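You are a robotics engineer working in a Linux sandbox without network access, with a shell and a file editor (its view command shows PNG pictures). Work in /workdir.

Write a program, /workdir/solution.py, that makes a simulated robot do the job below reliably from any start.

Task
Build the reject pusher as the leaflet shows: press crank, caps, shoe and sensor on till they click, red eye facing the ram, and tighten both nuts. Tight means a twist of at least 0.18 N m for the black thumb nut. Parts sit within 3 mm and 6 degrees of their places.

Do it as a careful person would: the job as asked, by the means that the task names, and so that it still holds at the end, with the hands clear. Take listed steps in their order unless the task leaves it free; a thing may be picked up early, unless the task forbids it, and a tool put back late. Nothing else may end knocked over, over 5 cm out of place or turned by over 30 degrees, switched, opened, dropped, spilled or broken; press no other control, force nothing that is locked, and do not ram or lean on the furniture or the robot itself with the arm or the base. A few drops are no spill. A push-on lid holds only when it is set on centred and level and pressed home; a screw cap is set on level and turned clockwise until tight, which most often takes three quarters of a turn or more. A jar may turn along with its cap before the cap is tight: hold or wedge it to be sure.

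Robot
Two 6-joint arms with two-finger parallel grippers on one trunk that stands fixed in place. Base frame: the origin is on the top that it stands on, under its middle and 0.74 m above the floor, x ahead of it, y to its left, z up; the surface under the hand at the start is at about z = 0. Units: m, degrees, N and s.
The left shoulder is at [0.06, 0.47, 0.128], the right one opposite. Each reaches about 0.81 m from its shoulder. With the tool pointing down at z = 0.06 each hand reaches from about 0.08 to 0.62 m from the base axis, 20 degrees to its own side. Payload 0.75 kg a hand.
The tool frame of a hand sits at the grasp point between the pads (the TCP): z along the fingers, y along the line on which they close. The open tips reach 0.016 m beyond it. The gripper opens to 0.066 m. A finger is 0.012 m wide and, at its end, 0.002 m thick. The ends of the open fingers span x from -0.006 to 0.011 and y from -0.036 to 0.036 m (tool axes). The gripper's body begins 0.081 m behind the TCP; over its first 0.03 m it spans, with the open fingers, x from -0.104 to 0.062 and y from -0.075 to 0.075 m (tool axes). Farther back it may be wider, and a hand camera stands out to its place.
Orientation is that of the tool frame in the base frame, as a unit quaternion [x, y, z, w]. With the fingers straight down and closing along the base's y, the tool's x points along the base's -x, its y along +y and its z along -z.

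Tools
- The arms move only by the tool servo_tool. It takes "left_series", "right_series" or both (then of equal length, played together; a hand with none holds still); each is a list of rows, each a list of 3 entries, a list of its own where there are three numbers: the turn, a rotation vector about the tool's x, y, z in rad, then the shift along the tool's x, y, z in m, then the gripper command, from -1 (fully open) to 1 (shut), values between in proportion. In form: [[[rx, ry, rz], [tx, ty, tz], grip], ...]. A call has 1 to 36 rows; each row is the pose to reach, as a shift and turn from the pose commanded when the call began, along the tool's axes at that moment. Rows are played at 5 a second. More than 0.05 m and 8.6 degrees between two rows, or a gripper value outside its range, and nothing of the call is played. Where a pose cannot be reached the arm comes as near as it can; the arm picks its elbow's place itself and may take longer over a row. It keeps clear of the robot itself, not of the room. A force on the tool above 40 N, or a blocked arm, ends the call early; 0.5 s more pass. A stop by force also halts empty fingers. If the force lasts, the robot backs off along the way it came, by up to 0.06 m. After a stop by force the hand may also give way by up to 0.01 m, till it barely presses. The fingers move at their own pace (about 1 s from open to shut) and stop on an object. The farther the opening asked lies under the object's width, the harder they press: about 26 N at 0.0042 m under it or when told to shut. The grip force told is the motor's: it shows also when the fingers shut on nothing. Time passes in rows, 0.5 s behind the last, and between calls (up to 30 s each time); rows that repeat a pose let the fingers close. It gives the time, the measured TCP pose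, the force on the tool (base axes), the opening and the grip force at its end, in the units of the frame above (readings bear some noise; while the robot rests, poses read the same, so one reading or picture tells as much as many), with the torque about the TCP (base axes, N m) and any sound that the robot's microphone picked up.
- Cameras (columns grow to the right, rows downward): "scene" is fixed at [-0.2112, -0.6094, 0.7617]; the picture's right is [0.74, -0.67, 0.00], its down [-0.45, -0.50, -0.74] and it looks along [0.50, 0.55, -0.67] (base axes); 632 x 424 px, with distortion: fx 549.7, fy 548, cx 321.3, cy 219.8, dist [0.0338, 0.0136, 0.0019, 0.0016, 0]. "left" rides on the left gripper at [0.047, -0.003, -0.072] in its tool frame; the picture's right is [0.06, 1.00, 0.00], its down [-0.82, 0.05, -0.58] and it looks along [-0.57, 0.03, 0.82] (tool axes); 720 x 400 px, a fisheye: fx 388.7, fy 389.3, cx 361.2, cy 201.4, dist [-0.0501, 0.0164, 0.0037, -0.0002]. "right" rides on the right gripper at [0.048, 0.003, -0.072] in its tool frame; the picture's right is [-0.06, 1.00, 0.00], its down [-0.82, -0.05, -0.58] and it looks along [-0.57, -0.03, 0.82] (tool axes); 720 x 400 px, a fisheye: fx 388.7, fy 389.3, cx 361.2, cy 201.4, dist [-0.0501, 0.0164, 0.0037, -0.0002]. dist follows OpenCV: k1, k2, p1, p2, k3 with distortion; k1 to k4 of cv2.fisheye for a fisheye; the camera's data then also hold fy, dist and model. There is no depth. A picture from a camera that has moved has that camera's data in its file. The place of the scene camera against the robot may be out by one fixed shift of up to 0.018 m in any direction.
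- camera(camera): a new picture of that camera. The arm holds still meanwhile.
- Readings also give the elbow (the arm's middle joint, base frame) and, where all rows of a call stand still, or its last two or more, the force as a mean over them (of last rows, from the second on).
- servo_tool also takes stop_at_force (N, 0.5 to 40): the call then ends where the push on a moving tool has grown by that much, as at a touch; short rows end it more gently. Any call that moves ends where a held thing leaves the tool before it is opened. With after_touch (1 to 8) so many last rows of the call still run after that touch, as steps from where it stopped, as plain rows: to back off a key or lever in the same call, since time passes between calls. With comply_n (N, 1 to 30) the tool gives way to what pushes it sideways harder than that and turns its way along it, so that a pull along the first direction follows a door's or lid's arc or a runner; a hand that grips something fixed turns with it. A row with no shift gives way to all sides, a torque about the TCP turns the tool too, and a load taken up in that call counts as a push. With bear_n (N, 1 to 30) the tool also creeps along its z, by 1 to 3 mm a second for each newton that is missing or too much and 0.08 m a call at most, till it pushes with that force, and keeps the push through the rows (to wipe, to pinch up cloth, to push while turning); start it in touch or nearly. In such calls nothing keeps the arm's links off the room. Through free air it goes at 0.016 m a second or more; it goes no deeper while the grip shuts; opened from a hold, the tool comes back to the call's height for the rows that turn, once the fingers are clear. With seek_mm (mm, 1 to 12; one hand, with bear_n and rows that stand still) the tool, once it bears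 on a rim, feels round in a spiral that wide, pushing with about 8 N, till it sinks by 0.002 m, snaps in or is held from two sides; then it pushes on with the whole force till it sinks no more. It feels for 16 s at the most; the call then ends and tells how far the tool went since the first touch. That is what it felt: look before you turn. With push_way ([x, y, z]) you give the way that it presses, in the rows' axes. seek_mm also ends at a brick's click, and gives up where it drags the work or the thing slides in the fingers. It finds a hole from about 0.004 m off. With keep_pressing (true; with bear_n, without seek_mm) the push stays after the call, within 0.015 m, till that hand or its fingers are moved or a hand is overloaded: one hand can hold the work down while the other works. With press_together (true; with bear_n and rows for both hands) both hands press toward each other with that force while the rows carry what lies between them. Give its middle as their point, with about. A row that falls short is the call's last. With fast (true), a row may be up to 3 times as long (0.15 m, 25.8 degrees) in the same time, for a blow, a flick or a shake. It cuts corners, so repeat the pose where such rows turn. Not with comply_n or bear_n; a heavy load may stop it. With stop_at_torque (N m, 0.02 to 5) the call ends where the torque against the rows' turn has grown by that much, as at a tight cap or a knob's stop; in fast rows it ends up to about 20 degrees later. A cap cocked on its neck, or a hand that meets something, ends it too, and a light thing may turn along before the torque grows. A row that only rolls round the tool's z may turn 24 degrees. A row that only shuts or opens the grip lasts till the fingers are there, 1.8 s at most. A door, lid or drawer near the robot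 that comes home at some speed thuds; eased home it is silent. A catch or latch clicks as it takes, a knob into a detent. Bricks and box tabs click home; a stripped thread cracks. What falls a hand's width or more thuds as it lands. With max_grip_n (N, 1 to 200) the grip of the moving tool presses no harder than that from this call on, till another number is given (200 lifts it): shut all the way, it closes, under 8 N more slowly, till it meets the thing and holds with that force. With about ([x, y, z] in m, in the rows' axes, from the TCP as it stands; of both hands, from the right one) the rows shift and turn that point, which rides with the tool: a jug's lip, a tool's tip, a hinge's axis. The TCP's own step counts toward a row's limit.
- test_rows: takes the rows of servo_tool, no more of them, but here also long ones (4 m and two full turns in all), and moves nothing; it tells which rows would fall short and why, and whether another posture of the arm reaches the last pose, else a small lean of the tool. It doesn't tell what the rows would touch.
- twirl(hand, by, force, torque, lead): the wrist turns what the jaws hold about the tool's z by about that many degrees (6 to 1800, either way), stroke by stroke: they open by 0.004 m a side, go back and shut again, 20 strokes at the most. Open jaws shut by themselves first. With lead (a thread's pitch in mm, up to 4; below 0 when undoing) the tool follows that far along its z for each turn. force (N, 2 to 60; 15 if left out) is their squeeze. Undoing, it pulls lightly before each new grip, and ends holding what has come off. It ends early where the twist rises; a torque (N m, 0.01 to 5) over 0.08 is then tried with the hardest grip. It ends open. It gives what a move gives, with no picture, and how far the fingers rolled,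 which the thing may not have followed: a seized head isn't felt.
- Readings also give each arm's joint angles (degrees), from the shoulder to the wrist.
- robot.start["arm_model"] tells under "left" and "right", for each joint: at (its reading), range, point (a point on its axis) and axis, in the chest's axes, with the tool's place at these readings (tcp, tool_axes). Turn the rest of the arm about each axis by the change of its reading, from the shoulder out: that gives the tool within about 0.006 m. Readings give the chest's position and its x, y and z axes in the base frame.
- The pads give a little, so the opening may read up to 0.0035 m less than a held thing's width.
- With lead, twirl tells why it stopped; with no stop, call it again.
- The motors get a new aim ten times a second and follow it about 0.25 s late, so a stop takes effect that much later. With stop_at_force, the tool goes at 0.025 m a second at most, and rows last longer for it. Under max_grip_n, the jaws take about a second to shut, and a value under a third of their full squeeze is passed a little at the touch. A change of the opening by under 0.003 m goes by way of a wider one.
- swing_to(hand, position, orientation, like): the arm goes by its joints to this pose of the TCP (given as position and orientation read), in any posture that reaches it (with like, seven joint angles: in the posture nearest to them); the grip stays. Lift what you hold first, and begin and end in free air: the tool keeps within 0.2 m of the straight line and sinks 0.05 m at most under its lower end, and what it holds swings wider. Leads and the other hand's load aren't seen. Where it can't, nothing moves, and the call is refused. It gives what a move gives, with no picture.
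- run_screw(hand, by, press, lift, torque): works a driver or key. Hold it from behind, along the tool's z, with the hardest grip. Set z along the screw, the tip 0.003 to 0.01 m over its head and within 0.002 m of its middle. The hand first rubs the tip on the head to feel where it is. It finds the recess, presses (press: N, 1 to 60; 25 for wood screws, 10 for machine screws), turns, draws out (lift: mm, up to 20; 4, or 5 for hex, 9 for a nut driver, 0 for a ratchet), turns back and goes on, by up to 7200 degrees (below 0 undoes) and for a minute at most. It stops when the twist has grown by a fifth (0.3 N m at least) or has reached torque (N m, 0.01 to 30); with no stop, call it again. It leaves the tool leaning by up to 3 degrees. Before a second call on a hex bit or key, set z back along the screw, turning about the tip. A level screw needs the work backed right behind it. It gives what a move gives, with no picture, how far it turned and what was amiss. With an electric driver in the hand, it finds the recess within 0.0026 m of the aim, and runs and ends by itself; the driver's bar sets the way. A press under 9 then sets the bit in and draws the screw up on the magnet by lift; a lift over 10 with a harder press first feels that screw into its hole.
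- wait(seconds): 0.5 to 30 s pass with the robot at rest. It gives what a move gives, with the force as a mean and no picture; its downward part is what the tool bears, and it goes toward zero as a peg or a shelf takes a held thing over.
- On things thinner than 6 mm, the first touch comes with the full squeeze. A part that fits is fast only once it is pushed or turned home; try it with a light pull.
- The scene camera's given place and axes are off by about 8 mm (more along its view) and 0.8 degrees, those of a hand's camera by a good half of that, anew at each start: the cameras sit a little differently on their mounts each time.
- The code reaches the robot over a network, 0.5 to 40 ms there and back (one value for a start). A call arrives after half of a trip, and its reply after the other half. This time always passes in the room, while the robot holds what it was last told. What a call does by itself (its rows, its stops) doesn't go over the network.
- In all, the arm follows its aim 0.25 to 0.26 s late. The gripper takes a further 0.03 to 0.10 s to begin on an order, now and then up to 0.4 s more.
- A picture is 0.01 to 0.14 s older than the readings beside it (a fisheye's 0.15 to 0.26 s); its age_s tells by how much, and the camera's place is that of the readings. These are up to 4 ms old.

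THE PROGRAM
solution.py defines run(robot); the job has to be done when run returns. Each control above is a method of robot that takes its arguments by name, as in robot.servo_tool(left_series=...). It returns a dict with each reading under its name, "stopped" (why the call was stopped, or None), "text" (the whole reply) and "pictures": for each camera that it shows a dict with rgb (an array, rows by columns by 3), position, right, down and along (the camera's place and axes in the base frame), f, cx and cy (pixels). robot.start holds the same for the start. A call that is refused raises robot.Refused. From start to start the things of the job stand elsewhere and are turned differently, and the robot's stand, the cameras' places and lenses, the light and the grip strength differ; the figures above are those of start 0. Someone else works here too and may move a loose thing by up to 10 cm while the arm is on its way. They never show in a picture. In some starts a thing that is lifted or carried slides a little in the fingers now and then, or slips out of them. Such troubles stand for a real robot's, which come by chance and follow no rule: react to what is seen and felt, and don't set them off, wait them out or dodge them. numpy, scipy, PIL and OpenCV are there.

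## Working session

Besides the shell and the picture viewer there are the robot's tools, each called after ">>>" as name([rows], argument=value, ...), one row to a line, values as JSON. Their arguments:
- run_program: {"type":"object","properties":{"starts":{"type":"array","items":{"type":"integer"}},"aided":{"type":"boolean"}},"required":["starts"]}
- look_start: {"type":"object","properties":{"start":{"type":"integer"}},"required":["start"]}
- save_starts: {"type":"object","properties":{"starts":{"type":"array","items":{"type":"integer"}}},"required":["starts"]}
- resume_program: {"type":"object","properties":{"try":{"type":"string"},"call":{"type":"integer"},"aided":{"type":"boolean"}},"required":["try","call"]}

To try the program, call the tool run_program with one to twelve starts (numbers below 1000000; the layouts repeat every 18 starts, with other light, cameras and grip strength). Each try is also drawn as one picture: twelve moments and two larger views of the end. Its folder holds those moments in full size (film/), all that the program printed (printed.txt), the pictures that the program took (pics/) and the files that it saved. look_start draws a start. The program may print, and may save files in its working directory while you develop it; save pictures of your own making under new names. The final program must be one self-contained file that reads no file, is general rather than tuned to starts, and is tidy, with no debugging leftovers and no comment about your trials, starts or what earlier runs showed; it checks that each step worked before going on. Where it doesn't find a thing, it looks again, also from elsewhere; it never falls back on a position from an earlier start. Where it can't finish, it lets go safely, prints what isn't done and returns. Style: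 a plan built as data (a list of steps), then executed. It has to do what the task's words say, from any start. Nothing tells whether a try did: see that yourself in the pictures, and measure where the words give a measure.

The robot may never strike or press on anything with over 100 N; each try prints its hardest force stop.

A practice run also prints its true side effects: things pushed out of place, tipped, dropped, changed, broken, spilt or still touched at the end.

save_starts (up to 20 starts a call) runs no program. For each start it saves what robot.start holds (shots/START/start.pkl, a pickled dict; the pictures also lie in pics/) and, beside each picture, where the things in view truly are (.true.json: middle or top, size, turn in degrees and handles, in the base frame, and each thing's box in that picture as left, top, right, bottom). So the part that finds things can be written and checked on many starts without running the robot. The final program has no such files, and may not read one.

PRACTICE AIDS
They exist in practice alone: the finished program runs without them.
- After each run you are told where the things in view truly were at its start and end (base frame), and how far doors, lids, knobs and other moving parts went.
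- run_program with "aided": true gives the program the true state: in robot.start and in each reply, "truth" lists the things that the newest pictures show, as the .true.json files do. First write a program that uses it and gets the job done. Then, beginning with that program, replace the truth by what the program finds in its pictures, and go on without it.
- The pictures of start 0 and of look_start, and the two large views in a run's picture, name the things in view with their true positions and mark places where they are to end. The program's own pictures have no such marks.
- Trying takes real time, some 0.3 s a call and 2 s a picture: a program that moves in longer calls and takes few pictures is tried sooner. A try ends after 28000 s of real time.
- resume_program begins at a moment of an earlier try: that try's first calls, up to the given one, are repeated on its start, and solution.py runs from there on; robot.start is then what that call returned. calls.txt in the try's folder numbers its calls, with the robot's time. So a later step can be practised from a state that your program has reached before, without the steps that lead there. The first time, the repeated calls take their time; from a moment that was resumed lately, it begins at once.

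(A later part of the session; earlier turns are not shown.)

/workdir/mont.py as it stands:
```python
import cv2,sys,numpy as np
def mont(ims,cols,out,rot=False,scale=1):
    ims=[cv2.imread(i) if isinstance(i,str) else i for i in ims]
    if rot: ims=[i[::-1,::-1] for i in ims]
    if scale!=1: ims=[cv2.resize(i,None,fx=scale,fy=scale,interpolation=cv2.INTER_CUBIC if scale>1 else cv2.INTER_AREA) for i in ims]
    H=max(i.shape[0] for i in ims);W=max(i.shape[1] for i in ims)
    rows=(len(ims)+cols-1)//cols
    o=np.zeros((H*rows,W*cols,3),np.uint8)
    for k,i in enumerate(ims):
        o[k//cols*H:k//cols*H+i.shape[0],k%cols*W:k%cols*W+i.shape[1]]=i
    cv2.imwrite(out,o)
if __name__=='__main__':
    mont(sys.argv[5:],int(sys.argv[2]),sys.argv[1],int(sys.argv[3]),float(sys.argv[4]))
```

View /workdir/v/a.png

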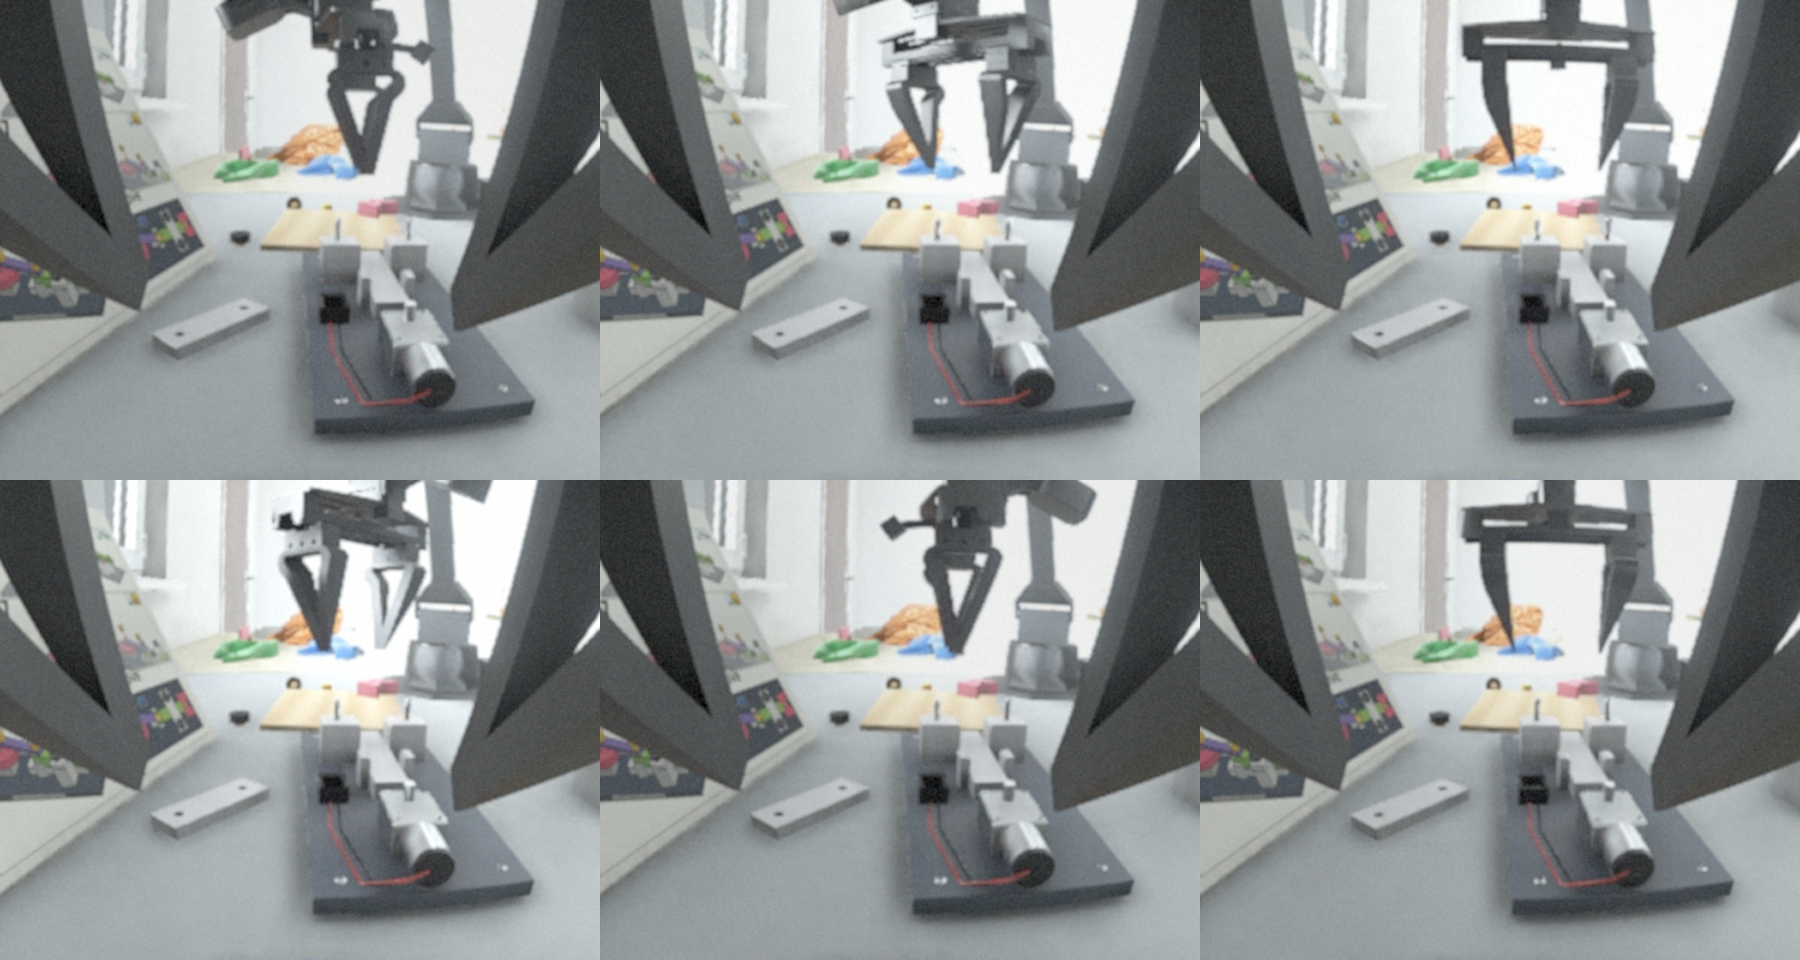

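View /workdir/v/b.png

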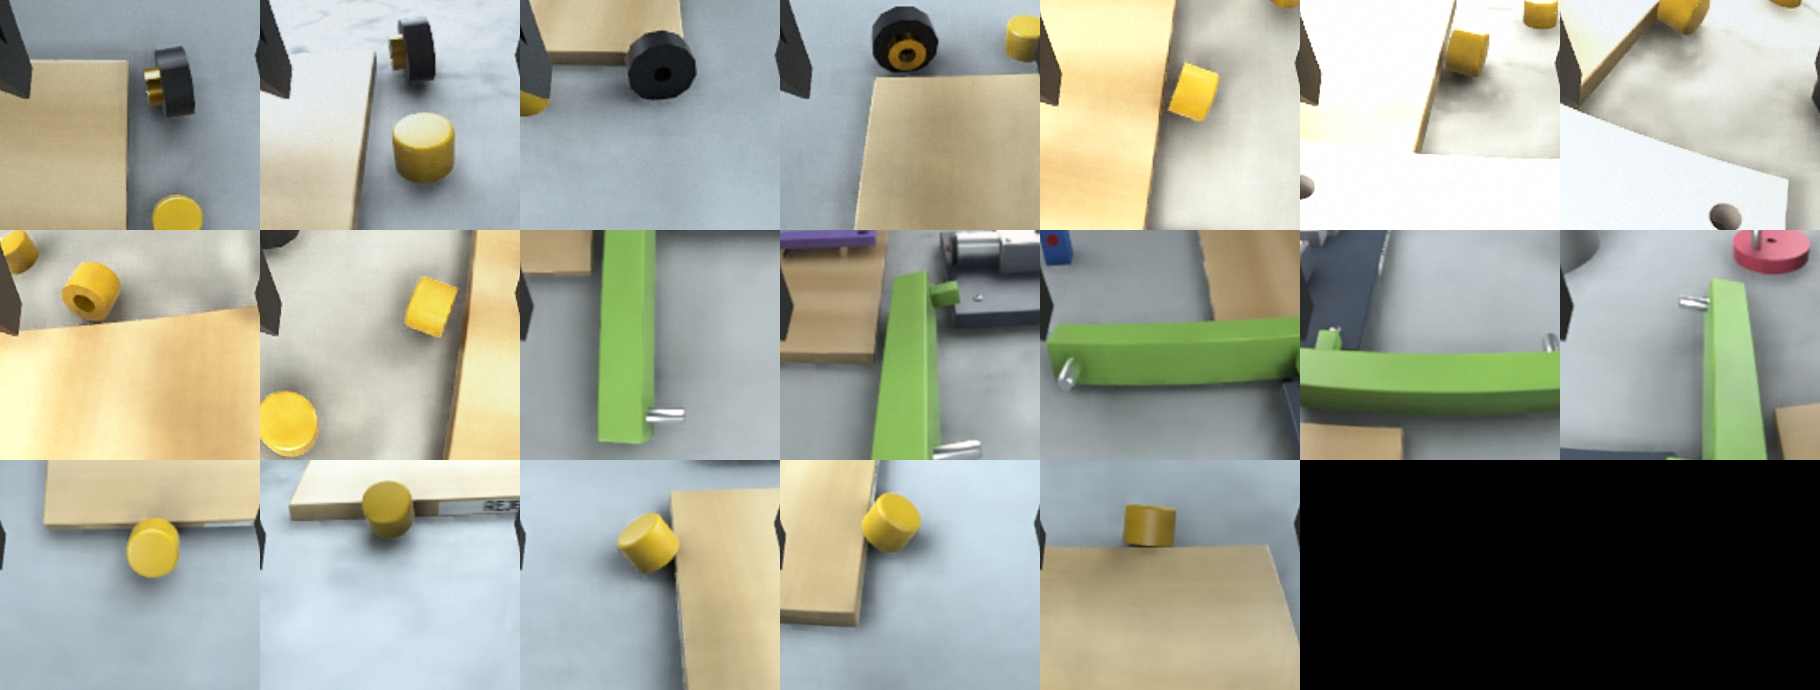

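```bash
cd /workdir && ls && wc -l src/* && cat src/10_head.py src/20_shapes.py
```

```text
base_poses.pkl
dev.py
dev0.py
kin0.py
lib0.py
m_base.py
m_kin.py
m_parts.py
mont.py
pics
runs
shots
show_truth.py
solution.py
src
start0
t.py
v
   83 src/10_head.py
   96 src/20_shapes.py
  218 src/40_view.py
  397 total
"""Builds the reject pusher as its leaflet shows.

The hand cameras find the base and the parts by fitting edge models of them. Each part is
picked up (stood up or passed to the other hand first where need be), lined up with its seat
by sight, pressed or screwed home, and checked. PLAN, near the end, lists the steps.
Lengths are in metres and angles in radians, except in the drawings of the parts (mm).
"""
from dataclasses import dataclass, field
from functools import cached_property
from itertools import product

import cv2
import numpy as np
from numpy.linalg import norm
from scipy.optimize import least_squares
from scipy.spatial.transform import Rotation

MM = 0.001
DEG = np.pi / 180
X, Y, Z = np.eye(3)


# ---------------------------------------------------------------- poses (4 x 4 matrices)

def pose(axes=np.eye(3), origin=(0, 0, 0)):
    result = np.eye(4)
    result[:3, :3], result[:3, 3] = axes, origin
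    return result


def shift(vector):
    return pose(origin=vector)


def turn(vector):
    return pose(cv2.Rodrigues(np.asarray(vector, float))[0])


def inverse(p):
    return pose(p[:3, :3].T, -p[:3, :3].T @ p[:3, 3])


def carry(p, points):
    return np.asarray(points) @ p[:3, :3].T + p[:3, 3]


def twist(six):
    """The pose of a rotation vector followed by a position."""
    return shift(six[3:]) @ turn(six[:3])


def untwist(p):
    return np.r_[Rotation.from_matrix(p[:3, :3]).as_rotvec(), p[:3, 3]]


def unit(v):
    return v / (norm(v, axis=-1, keepdims=True) + 1e-12)


def turned(p, vector, about=None):
    """p turned about one of the outer frame's directions, through its origin or a given point."""
    about = p[:3, 3] if about is None else about
    return shift(about) @ turn(vector) @ shift(-about) @ p


def swing(a, b):
    """The shortest rotation vector that takes direction a to direction b."""
    axis = np.cross(a, b)
    return unit(axis) * np.arctan2(norm(axis), np.dot(a, b))


def heading(v):
    return np.arctan2(v[1], v[0])


def wrap(angle):
    return (angle + np.pi) % (2 * np.pi) - np.pi


def ramp(value, zero, one):
    return np.clip((value - zero) / (one - zero), 0, 1)


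# ---------------------------------------------------------------- edge models

def circle(x, y, radius, corners=32):
    angles = np.arange(corners) * 2 * np.pi / corners
    return np.c_[x + radius * np.cos(angles), y + radius * np.sin(angles)]


def oblong(x0, x1, y0, y1):
    return np.array([[x0, y0], [x1, y0], [x1, y1], [x0, y1]], float)


@dataclass
class Prism:
    """An anticlockwise outline raised from one height to another (mm)."""
    outline: np.ndarray
    low: float
    high: float
    paint: str
    holes: tuple = ()
    pieces: tuple = ()      # its convex pieces, where the outline is not convex
    foot: bool = True       # whether its lower rim shows as an edge
    crown: bool = True      # whether its upper rim does

    def edges(self, spacing):
        """Rows of point, direction, the normals of both faces, and whether the edge is rounded."""
        rows = []

        def add(a, b, first, second, rounded=False):
            count = max(1, int(norm(b - a) / spacing + 0.43))
            for share in (np.arange(count) + 0.5) / count:
                rows.append(np.r_[(a + share * (b - a)) * MM, unit(b - a), first, second, rounded])

        low, high = self.low * Z, self.high * Z
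        corners, ends, normals = sides(self.outline)
        for a, b, normal, before in zip(corners, ends, normals, np.roll(normals, 1, 0)):
            add(a + low, a + high, before, normal, len(corners) > 8)
            if self.crown:
                add(a + high, b + high, normal, Z)
            if self.foot:
                add(a + low, b + low, normal, -Z)
        for hole in self.holes:
            for a, b, _ in zip(*sides(hole)):
                add(a + high, b + high, Z, Z)
                if self.foot:
                    add(b + low, a + low, -Z, -Z)
        return np.array(rows)

    def hulls(self):
        """Each convex piece as planes (normal, distance)."""
        for piece in self.pieces or [self.outline]:
            corners, _, normals = sides(piece[::max(1, len(piece) // 16)])
            walls = np.c_[normals, np.sum(corners * normals, 1) * MM]
            yield np.vstack([walls, [0, 0, 1, self.high * MM], [0, 0, -1, -self.low * MM]])


def sides(outline):
    corners = np.c_[outline, np.zeros(len(outline))]
    ends = np.roll(corners, -1, 0)
    return corners, ends, np.cross(unit(ends - corners), Z)


class Shape:
    """A rigid thing made of prisms."""

    def __init__(self, *prisms, spacing=2.0):
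        self.prisms = prisms
        self.paint = prisms[0].paint
        rows = [prism.edges(spacing) for prism in prisms]
        self.paints = np.concatenate([[p.paint] * len(r) for p, r in zip(prisms, rows)])
        rows = np.vstack(rows)
        self.points, self.ways, self.first, self.second = np.split(rows[:, :12], 4, 1)
        self.rounded = rows[:, 12] > 0
        self.rims = np.all(self.first == self.second, 1)
        hulls = [hull for prism in prisms for hull in prism.hulls()]
        self.planes = np.vstack(hulls)
        self.starts = np.cumsum([0] + [len(hull) for hull in hulls[:-1]])
        self.least, self.most = self.points.min(0), self.points.max(0)
        self.middle = (self.least + self.most) / 2
        self.radius = norm(self.points - self.middle, axis=1).max()

    def hides(self, eye, points):
        """Which points lie behind the shape as seen from the eye (all in its own frame)."""
        rays = points - eye
        room = self.planes[:, 3] - 0.1 * MM - self.planes[:, :3] @ eye
        rate = rays @ self.planes[:, :3].T + 1e-12
        at = room / rate
        enter = np.maximum.reduceat(np.where(rate < 0, at, 0), self.starts, 1)
        leave = np.minimum.reduceat(np.where(rate > 0, at, np.inf), self.starts, 1)
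        return np.any((enter < leave) & (enter < 1), 1)

    def gap(self, points):
        """About how far the points lie outside the shape (in its own frame)."""
        outside = points @ self.planes[:, :3].T - self.planes[:, 3]
        return np.maximum.reduceat(outside, self.starts, 1).min(1)
```

```bash
cd /workdir && cat src/40_view.py && cat dev.py
```

```text
# ---------------------------------------------------------------- pictures

HUES = {'pink': 350, 'green': 88, 'blue': 217, 'purple': 266}


def likeness(rgb, paint):
    """How much the colours look like a paint; a step of 1 is a plain border."""
    red, green, blue = rgb[..., 0], rgb[..., 1], rgb[..., 2]
    top = np.maximum(np.maximum(red, green), blue) + 12
    if paint in HUES:
        a, b = (red - (green + blue) / 2) / top, (green - blue) * 0.866 / top
        c, s = float(np.cos(HUES[paint] * DEG)), float(np.sin(HUES[paint] * DEG))
        return np.clip((a * c + b * s - 1.3 * np.abs(b * c - a * s)) * 3, 0, 2)
    if paint == 'yellow':
        return np.clip((np.minimum(red, green) - blue - 0.7 * np.abs(0.9 * red - green)) / top * 4 - 0.8,
                       -0.8, 2)
    light = np.log(red + green + blue + 30) * 3
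    return light if paint == 'white' else -light


class View:
    """A picture with its lens, the camera's pose, and the pixels that the fingers block."""

    def __init__(self, picture, place=None, gains=1.0):
        self.rgb = (picture['rgb'] * gains).astype(np.float32)
        self.size = np.array(self.rgb.shape[1::-1])
        self.focal = np.array([picture['f'], picture.get('fy', picture['f'])])
        self.centre = np.array([picture['cx'], picture['cy']])
        self.lens = picture['dist']
        told = pose(np.array([picture['right'], picture['down'], picture['along']]).T, picture['position'])
        self.place = twist(untwist(told)) if place is None else place
        self.blocked = np.zeros(self.rgb.shape[:2], bool)
        self.maps = {}

    def bend(self, angle):
        k, square = self.lens, angle * angle
        return angle * (1 + square * (k[0] + square * (k[1] + square * (k[2] + square * k[3]))))

    def pixels(self, points):
        """Where points of the camera's frame show."""
        off = np.hypot(points[..., 0], points[..., 1]) + 1e-12
        scale = self.bend(np.minimum(np.arctan2(off, points[..., 2]), 1.6)) / off
        return points[..., :2] * scale[..., None] * self.focal + self.centre

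    def rays(self, pixels):
        """The directions of pixels in the camera's frame."""
        flat = (np.asarray(pixels, float) - self.centre) / self.focal
        bent = norm(flat, axis=-1, keepdims=True) + 1e-12
        angles = np.linspace(0, 1.6, 400)
        angle = np.interp(bent, self.bend(angles), angles)
        return np.concatenate([flat / bent * np.sin(angle), np.cos(angle)], -1)

    def project(self, points):
        return self.pixels(carry(inverse(self.place), points))

    def ground(self, pixels, height):
        """Where the rays of pixels come down to a height."""
        rays = self.rays(pixels) @ self.place[:3, :3].T
        return self.place[:3, 3] + rays * (height - self.place[2, 3]) / np.minimum(rays[..., 2:], -0.02)

    def shows(self, pixels, margin=3):
        inside = np.all((pixels >= margin) & (pixels < self.size - 1 - margin), -1)
        return inside & ~self.read(self.blocked, pixels)

    def read(self, image, pixels):
        at = np.clip(np.rint(pixels).astype(int), 0, self.size - 1)
        return image[at[..., 1], at[..., 0]]

    @cached_property
    def smooth(self):
        return cv2.GaussianBlur(self.rgb, (0, 0), 0.8)

    def like(self, paint):
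        if paint not in self.maps:
            self.maps[paint] = likeness(self.smooth, paint)
        return self.maps[paint]


def sample(image, pixels):
    return cv2.remap(image, pixels.astype(np.float32), None, cv2.INTER_LINEAR,
                     borderMode=cv2.BORDER_REPLICATE)


# ---------------------------------------------------------------- fitting models to pictures

class Trace:
    """The edge points of a shape at a pose that one view should show."""

    def __init__(self, shape, at, view, others=()):
        self.view, self.lens_from_world = view, inverse(view.place)
        seen_as = self.lens_from_world @ at
        eye = inverse(seen_as)[:3, 3]
        toward = unit(eye - shape.points)
        first, second = np.sum(toward * shape.first, 1), np.sum(toward * shape.second, 1)
        outline = (first > 0) != (second > 0)
        crease = ~shape.rounded & (np.minimum(first, second) > 0.12)
        chosen = np.flatnonzero(outline | crease)
        chosen = chosen[~shape.hides(eye, shape.points[chosen])]
        self.whole = len(chosen)
        chosen = chosen[view.shows(view.pixels(carry(seen_as, shape.points[chosen])))]
        for other, other_at in others:
            into = inverse(other_at) @ at
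            chosen = chosen[~other.hides(carry(into, eye), carry(into, shape.points[chosen]))]
        self.points, self.paints = shape.points[chosen], shape.paints[chosen]
        self.outline, self.rims = outline[chosen], shape.rims[chosen]
        self.pixels = view.pixels(carry(seen_as, self.points))

        def image_of(ways):
            return view.pixels(carry(seen_as, self.points + 0.1 * MM * ways[chosen])) - self.pixels

        self.along = unit(image_of(shape.ways))
        self.out = self.along[:, ::-1] * [1, -1]
        inward = self.outline & (np.sum(self.out * image_of(shape.first + shape.second), 1) < 0)
        self.out[inward] *= -1

    def search(self, reach):
        """Finds up to four borders across each point: their offsets and their strengths."""
        steps = np.arange(-reach - 3, reach + 4)
        line = self.pixels[:, None] + steps[:, None] * self.out[:, None]
        colours = sum(sample(self.view.smooth, line + side * self.along[:, None]) for side in (-1.5, 0, 1.5)) / 3
        slope = norm(colours[:, 2:] - colours[:, :-2], axis=2)
        before, here, after = slope[:, 1:-3], slope[:, 2:-2], slope[:, 3:-1]
        strength = here ** 2 / (here ** 2 + (7 + 0.04 * colours[:, 3:-3].mean(2)) ** 2)
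        for paint in set(self.paints) - {'steel'}:
            rows = self.paints == paint
            like = likeness(colours[rows], paint)
            inner, outer = (like[:, :-6] + like[:, 1:-5]) / 2, (like[:, 6:] + like[:, 5:-1]) / 2
            if paint in HUES or paint == 'yellow':
                border = ramp(inner - outer, 0.05, 0.4) * ramp(inner, 0.1, 0.4)
                fold = ramp(np.minimum(inner, outer), 0.15, 0.5)
            else:
                border = np.maximum(ramp(inner - outer, 0, 0.3), 0.25)
                fold = ramp(np.abs(inner - outer), 4, 1.5)
            darker = ramp((colours[rows, 1:-5] - colours[rows, 5:-1]).sum(2), 0, 20)
            strength[rows] *= np.where(self.rims[rows, None], darker,
                                       np.where(self.outline[rows, None], border, 0.7 * fold))
        strength *= (here >= before) & (here > after)
        exact = steps[3:-3] + np.clip((before - after) / np.minimum(2 * (before + after - 2 * here), -1e-6), -.5, .5)
        best = np.argsort(-strength, 1)[:, :4]
        self.offsets = np.take_along_axis(exact, best, 1)
        self.strengths = np.take_along_axis(strength, best, 1)
        return self

    def compare(self, at, width):
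        """For the shape at another pose: each point's miss (pixels), weight and Jacobian."""
        seen_as = self.lens_from_world @ at
        probes = carry(seen_as, self.points[:, None] + np.vstack([np.zeros(3), np.eye(3) * 1e-5]))
        across = np.sum((self.view.pixels(probes) - self.pixels[:, None]) * self.out[:, None], 2)
        pull = (across[:, 1:] - across[:, :1]) / 1e-5
        misses = self.offsets - across[:, :1]
        weights = self.strengths / (1 + (misses / width) ** 2) ** 2
        rows, best = np.arange(len(pull)), weights.argmax(1)
        return misses[rows, best], weights[rows, best], np.c_[np.cross(self.points, pull), pull]


@dataclass
class Fit:
    at: np.ndarray
    score: float = 0.0      # how well the edges in view were met, 0 to 1
    share: float = 0.0      # the share of the edges that was in view
    count: int = 0
    firmness: np.ndarray = field(default_factory=lambda: np.zeros((6, 6)))


def leeway(angle, length):
    """The firmness of a belief that may be out by these degrees and mm (one value or three each)."""
    return np.diag(1 / np.r_[np.ones(3) * angle * DEG, np.ones(3) * length * MM] ** 2)


def fit(shape, start, views, firmness, reach=8, others=(), belief=None):
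    """The pose near start at which the shape's edges meet those of the views best."""
    at, belief = start, start if belief is None else belief
    for span in [reach] + [r for r in (12, 6) if r < reach * 0.8] + [3]:
        traces = [Trace(shape, at, view, others) for view in views]
        whole = sum(trace.whole for trace in traces)
        traces = [trace.search(span) for trace in traces if len(trace.points)]
        count = sum(len(trace.points) for trace in traces)
        if count < 8:
            return Fit(start)
        for width in np.geomspace(span * 0.7, max(1.2, span * 0.2), 4):
            miss, weight, rate = map(np.concatenate, zip(*[trace.compare(at, width) for trace in traces]))
            pulled = rate.T * weight / max(1, width * 0.6) ** 2
            step = np.linalg.solve(pulled @ rate + firmness,
                                   pulled @ miss + firmness @ untwist(inverse(at) @ belief))
            at = at @ twist(step)
    worth = np.concatenate([np.where(trace.outline | trace.rims, 1, 0.4) for trace in traces])
    return Fit(at, float(np.minimum(weight, worth).sum() / worth.sum()), count / whole, count, pulled @ rate)


def hunt(shape, guesses, view, span, others=(), keep=3):
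    """Slides the outlines of the guessed poses over the picture; gives the poses that sit best."""
    stride = 2 if span < 25 else 3
    moves = np.array(list(product(range(-span, span + 1, stride), repeat=2)))
    slopes, found = {}, []
    for guess in guesses:
        trace = Trace(shape, guess, view, others)
        usable = np.flatnonzero(trace.outline & (trace.paints != 'steel'))
        usable = usable[::len(usable) // 160 + 1]
        total = np.zeros(len(moves))
        for paint in set(trace.paints[usable]):
            if paint not in slopes:
                soft = cv2.GaussianBlur(view.like(paint), (0, 0), 1.0)
                slope = np.dstack(np.gradient(soft)[::-1]) * ~view.blocked[..., None]
                slope /= norm(slope, axis=2, keepdims=True) + 0.12
                slopes[paint] = cv2.GaussianBlur(slope, (0, 0), 1.2)
                slopes[paint][[0, -1]] = slopes[paint][:, [0, -1]] = 0
            rows = usable[trace.paints[usable] == paint]
            met = view.read(slopes[paint], trace.pixels[rows] + moves[:, None])
            total += np.sum(np.maximum(-np.einsum('mpk,pk->mp', met, trace.out[rows]), 0) ** 2, 1)
        if len(usable) > 5:
            middle = trace.pixels[usable].mean(0)
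            rays = view.rays([middle, middle + moves[total.argmax()]]) @ view.place[:3, :3].T
            distance = np.median(norm(carry(guess, trace.points) - view.place[:3, 3], axis=1))
            halfway = turned(guess, swing(*rays) / 2, view.place[:3, 3])
            found.append((total.max() / (len(usable) + 20), shift((rays[1] - rays[0]) * distance / 2) @ halfway))
    return [at for _, at in sorted(found, key=lambda item: -item[0])[:keep]]


import glob,pickle,time,json,sys
for f in sorted(glob.glob('/workdir/src/[0-9]*.py')): exec(compile(open(f).read(),f,'exec'))
from mont import mont
np.set_printoptions(precision=2,suppress=True,linewidth=200)
def draw(view,items,scale=2,crop=None,gain=1,others=()):
    im=cv2.resize(np.clip(view.rgb*gain,0,255).astype(np.uint8)[:,:,::-1],None,fx=scale,fy=scale,interpolation=cv2.INTER_CUBIC)
    for k,(shape,at) in enumerate(items):
        t=Trace(shape,at,view,list(others)+[i for j,i in enumerate(items) if j!=k])
        for p,o in zip(t.pixels,t.outline):
            q=tuple(int(round(v)) for v in (p+.5)*scale-.5)
            cv2.circle(im,q,1 if scale>=2 else 0,(0,255,255) if o else (255,255,0),-1)
    if crop is not None:
        x0,y0,x1,y1=[int(c*scale) for c in crop]; im=im[max(0,y0):y1,max(0,x0):x1]
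    return im
def six(T): return untwist(T)*np.r_[[1/DEG]*3,[1000]*3]
def refine(build,par,free,views,poses,rounds=4,reach=6,sig=1.5):
    par=dict(par); p0=dict(par)
    for it in range(rounds):
        sh=build(**par); alt=[build(**{**par,k:par[k]+1e-4}) for k in free]
        idx={tuple(p):i for i,p in enumerate(sh.points)}
        D=np.stack([(a.points-sh.points)/1e-4 for a in alt],2)
        H=np.eye(len(free))/sig**2; g=np.array([p0[k]-par[k] for k in free])/sig**2; sc=[]
        for i,v in enumerate(views):
            f=fit(sh,poses[i],[v],leeway(10,30),5); poses[i]=f.at; sc.append(f.score)
            if f.score<0.2: continue
            t=Trace(sh,f.at,v).search(reach); m,w,J=t.compare(f.at,max(1.2,reach*0.7**(it+1)))
            Jp=np.einsum('nk,nkp->np',J[:,3:],D[[idx[tuple(p)] for p in t.points]])
            A=J.T*w@J+leeway(10,30);B=J.T*w@Jp;K=np.linalg.solve(A,B)
            H+=Jp.T*w@Jp-B.T@K; g+=Jp.T*w@m-K.T@(J.T*w@m)
        d=np.linalg.solve(H,g)
        for k,x in zip(free,d): par[k]+=x
    print('scores',np.array(sc)); sd=np.sqrt(np.diag(np.linalg.inv(H)))
    print(', '.join(f'{k}={par[k]:.2f}({s:.2f})' for k,s in zip(free,sd)))
    return par
```

```bash
cd /workdir && cat lib0.py kin0.py && cat m_base.py m_parts.py
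```

```text
import numpy as np, cv2, pickle, time
from scipy.spatial.transform import Rotation as Rot
def Rz(d): return Rot.from_euler('z',d,degrees=True).as_matrix()
def Ry(d): return Rot.from_euler('y',d,degrees=True).as_matrix()
def Rx(d): return Rot.from_euler('x',d,degrees=True).as_matrix()
DOWN=np.diag([-1.,1,-1])
class Bot:
    def __init__(s,robot):
        s.r=robot; s.last=robot.start; s.cmd={}; s.grip={'left':-1,'right':-1}; s.log=[]
        for h in ('left','right'):
            s.cmd[h]=s.pose(h)
    def pose(s,h):
        return np.array(s.last[h+'_position']),Rot.from_quat(s.last[h+'_orientation']).as_matrix()
    def move(s,h,p,R=None,grip=None,step=0.04,hold=1,**kw):
        p0,R0=s.cmd[h]
        if R is None: R=R0
        if grip is not None: s.grip[h]=grip
        p=np.array(p,float)
        d=R0.T@(p-p0); rv=Rot.from_matrix(R0.T@R).as_rotvec()
        n=max(1,int(np.ceil(max(np.linalg.norm(d)/step,np.degrees(np.linalg.norm(rv))/8))))
        rows=[[list(rv*k/n),list(d*k/n),s.grip[h]] for k in list(range(1,n+1))+[n]*hold]
        s.last=s.r.servo_tool(**{h+'_series':rows},**kw)
        s.cmd[h]=(p,R)
        q,Q=s.pose(h)
        s.log.append(('move',h,s.last,p,R)); say(h,'cmd',p.round(4),'err mm',((q-p)*1000).round(1),'deg',np.degrees(Rot.from_matrix(Q@R.T).as_rotvec()).round(1),'F',s.last[h+'_wrist_force'],'stop',s.last['stopped'],'t',s.last['time_s'],list(s.last['pictures']))
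        return s.last
    def snap(s,c,tag=''):
        r=s.r.camera(camera=c)
        s.log.append((tag,c,r))
        return r
    def save(s):
        pickle.dump(s.log,open('log.pkl','wb'))
LOG=open('log.txt','w')
def say(*a): print(*a,file=LOG,flush=True)
def extra(r): return [l for l in r['text'].split('\n') if not l.startswith(('left_','right_','chest','time_s')) and 'joints allow' not in l]
UP=np.hypot(0.3,0.05955); KINK=np.arctan2(0.05955,0.3); FORE=0.3; HAND=0.1997
def rz(a): c,s=np.cos(a),np.sin(a); return np.array([[c,-s,0],[s,c,0],[0,0,1]])
def ry(a): c,s=np.cos(a),np.sin(a); return np.array([[c,0,s],[0,1,0],[-s,0,c]])
def fk(h,q):
    sh=np.array([0.06,0.47 if h=='left' else -0.47,0.128])
    R=rz(q[0])@ry(q[1]); p=sh+R@[0.05955,0,0.3]
    R=R@ry(q[2]); p=p+R@[0,0,FORE]
    R=R@rz(q[3])@ry(q[4])@rz(q[5])
    return p+R[:,2]*HAND,R
def ik(h,p,R):
    sh=np.array([0.06,0.47 if h=='left' else -0.47,0.128])
    w=np.array(p)-R[:,2]*HAND-sh
    a=np.arctan2(w[1],w[0]); d=np.linalg.norm(w)
    e=np.arccos(np.clip((d*d-UP**2-FORE**2)/(2*UP*FORE),-1,1))
    u=np.arctan2(np.hypot(w[0],w[1]),w[2])-np.arctan2(FORE*np.sin(e),UP+FORE*np.cos(e))
    q=[a,u-KINK,e+KINK]
    W=(rz(a)@ry(q[1]+q[2])).T@R
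    return np.array(q+[np.arctan2(W[1,2],W[0,2]),np.arccos(W[2,2]),np.arctan2(W[2,1],-W[2,0])])
def joints(r,h):
    q=np.radians(np.array(r[h+'_joint angles'])[[0,1,3,4,5,6]])
    return q*([-1,1,1,-1,1,-1] if h=='left' else 1)
def jmove(b,h,p,R,grip=None,hold=2):
    if grip is not None: b.grip[h]=grip
    p0,R0=b.cmd[h]; q0=ik(h,p0,R0); q1=ik(h,p,R)
    n=1
    while True:
        P=[fk(h,q0+(q1-q0)*k/n) for k in range(n+1)]
        if all(np.linalg.norm(a[0]-c[0])<0.045 and Rot.from_matrix(a[1].T@c[1]).magnitude()<0.14 for a,c in zip(P,P[1:])): break
        n+=1
    P=P[1:]+[P[-1]]*hold
    while P:
        p0,R0=b.cmd[h]
        rows=[[list(Rot.from_matrix(R0.T@R).as_rotvec()),list(R0.T@(p-p0)),b.grip[h]] for p,R in P[:18]]
        b.last=b.r.servo_tool(**{h+'_series':rows}); b.cmd[h]=P[len(rows)-1]; P=P[18:]
        if b.last['stopped']: say('STOP',b.last['stopped']); b.cmd[h]=b.pose(h); break
    b.log.append(('move',h,b.last,*b.cmd[h]))
    say(h,b.cmd[h][0].round(3),((b.pose(h)[0]-b.cmd[h][0])*1000).round(1),extra(b.last))
def feasible(h,p,R):
    q=np.degrees(ik(h,p,R))
    return q[2]>30 and q[1]<68 and 10<q[4]<122 and abs(q[5])<170 and abs(q[3])<100
from dev import *
def base(pl=7,pz=15,sx0=-27.6,sx1=100.7,sy=12.4,sz=29,gx0=-7.8,gx1=8.3,gy0=13,gy1=20,gz=40,px0=47.6,px1=77.8,py0=13,py1=45.3,ptz=49.7,tx=62.7,ty=31,tr=2.8,tz=68,mx0=-105.8,mx1=-60.6,my=15.8,mz=36.3,hx=-75,hr=3.5,hz=48,ox0=-33.3,ox1=-6.5,oy0=31,oy1=51.6,oz=27.4,ow=3):
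    P=[Prism(oblong(-140,140,-60,60),pl,pz,'plate'),Prism(oblong(sx0,sx1,-sy,sy),pz,sz,'white'),
       Prism(oblong(mx0,mx1,-my,my),pz,mz,'steel'),Prism(circle(hx,0,hr,16),mz,hz,'steel',foot=False),
       Prism(oblong(ox0,ox1,oy0,oy1),pz,oz,'black',holes=(oblong(ox0+ow,ox1-ow,oy0+ow,oy1-ow),))]
    for s in (1,-1):
        P+=[Prism(oblong(gx0,gx1,*sorted([s*gy0,s*gy1])),pz,gz,'white'),Prism(oblong(px0,px1,*sorted([s*py0,s*py1])),pz,ptz,'white'),Prism(circle(tx,s*ty,tr,16),ptz,tz,'steel',foot=False)]
    return Shape(*P,spacing=2.5)
import inspect
par={k:v.default for k,v in inspect.signature(base).parameters.items()}
L=pickle.load(open('runs/005_start10/log.pkl','rb'))
views=[View(l[2]['pictures'][l[1]]) for l in L if l[0]=='base']
fm=np.zeros((400,720),np.uint8)
cv2.fillPoly(fm,[np.array([(0,185),(70,190),(245,110),(252,190),(195,400),(0,400)]),np.array([(720,215),(650,205),(485,125),(483,175),(545,400),(720,400)])],1)
T0=shift([.28,.031,0])@turn(Z*-98*DEG); sh=base(); poses=[]
t=time.time()
for v in views:
    v.blocked=fm>0
    c=hunt(sh,[shift(Z*dz)@turned(T0,Z*a*DEG) for a in (-3,0,3) for dz in (-.006,0,.006)],v,48)
    f=max((fit(sh,g,[v],leeway(5,20),10) for g in c),key=lambda f:f.score); poses.append(f.at)
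print(time.time()-t)
par=refine(base,par,list(par),views,poses,5,3)
pickle.dump(poses,open('base_poses.pkl','wb'))
mont([draw(views[i],[(base(**par),poses[i])],2.5,(0,0,720,260),1.3) for i in (1,14,11)],1,'v/a.png',1)
from dev import *
import inspect
def sensor(a=10,b=7,h=32): return Shape(Prism(oblong(-a,a,-b,b),0,h,'blue'),spacing=1)
def crank(r=30,h=12,px=0,py=20,pr=4,pz=28,hr=4,hf=2.5):
    d=circle(0,0,hr,16); d[:,1]=np.maximum(d[:,1],-hf)
    return Shape(Prism(circle(0,0,r,64),0,h,'pink',holes=(d,)),Prism(circle(px,py,pr,16),h,pz,'steel'),spacing=1)
def ram(a=67,b=12,h=20,px=-57,pr=4,pz=36,gx=57,g=5,gz=36):
    return Shape(Prism(oblong(-a,a,-b,b),0,h,'green'),Prism(circle(px,0,pr,16),h,pz,'steel'),Prism(oblong(gx-g,gx+g,-g,g),h,gz,'green'),spacing=1)
def link(a=50,b=9,h=8,hx=41,hr=4.6): return Shape(Prism(oblong(-a,a,-b,b),0,h,'purple',holes=(circle(hx,0,hr),circle(-hx,0,hr))),spacing=1)
def bridge(b=45,a=15,h=10,hy=31,hr=3.6): return Shape(Prism(oblong(-a,a,-b,b),0,h,'white',holes=(circle(0,hy,hr),circle(0,-hy,hr))),spacing=1)
def nut(r=13,h=15,hr=3): return Shape(Prism(circle(0,0,r,12),0,h,'black',holes=(circle(0,0,hr),)),spacing=1)
def cap(r=9,h=13): return Shape(Prism(circle(0,0,r,48),0,h,'yellow'),spacing=1)
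def shoe(b=26,a=19,h=20,v=5,e=23,hx=-7,g=5.4):
    return Shape(Prism(np.array([(-a,-b),(a,-b),(a,-e),(v,0),(a,e),(a,b),(-a,b)],float),0,h,'pink',holes=(oblong(hx-g,hx+g,-g,g),),pieces=(np.array([(-a,-b),(a,-b),(a,-e),(v,0),(-a,1)],float),np.array([(-a,-1),(v,0),(a,e),(a,b),(-a,b)],float))),spacing=1)
L=pickle.load(open('runs/005_start10/log.pkl','rb'))
truth=eval(open('runs/005_start10/log.txt').readline())
fm=np.zeros((400,720),np.uint8)
cv2.fillPoly(fm,[np.array([(0,185),(70,190),(245,110),(252,190),(195,400),(0,400)]),np.array([(720,215),(650,205),(485,125),(483,175),(545,400),(720,400)])],1)
ims=[]
for tag,build in (('sensor',sensor),('crank',crank),('green ram',ram),('link',link),('bridge',bridge),('nut',nut),('cap',cap),('shoe',shoe)):
    t=[t for t in truth if tag in t['name']][0]
    T0=shift([*t['centre'][:2],t['foot_top_z'][0]])@turn(Z*t['yaw']*DEG)
    par={k:v.default for k,v in inspect.signature(build).parameters.items()}
    views=[View(l[2]['pictures'][l[1]]) for l in L if l[0]==tag]; poses=[]; sh=build()
    for v in views:
        v.blocked=fm>0
        c=hunt(sh,[shift(Z*dz)@turned(T0,Z*a*DEG) for a in (-3,0,3) for dz in (-.006,0,.006)],v,60)
        poses.append(max((fit(sh,g,[v],leeway(3,20),10) for g in c),key=lambda f:f.score,default=Fit(T0)).at)
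    print(tag); par=refine(build,par,list(par)[1:],views,poses,8,10,3)
    for i in (1,2):
        c=views[i].project(carry(poses[i],sh.middle)); w=int(sh.radius*3200)+10
        ims.append(cv2.resize(draw(views[i],[(build(**par),poses[i])],450/(2*w) if w<110 else 2,(c[0]-w,c[1]-w,c[0]+w,c[1]+w),1.2),(450,450)))
mont(ims,4,'v/a.png',1)
```

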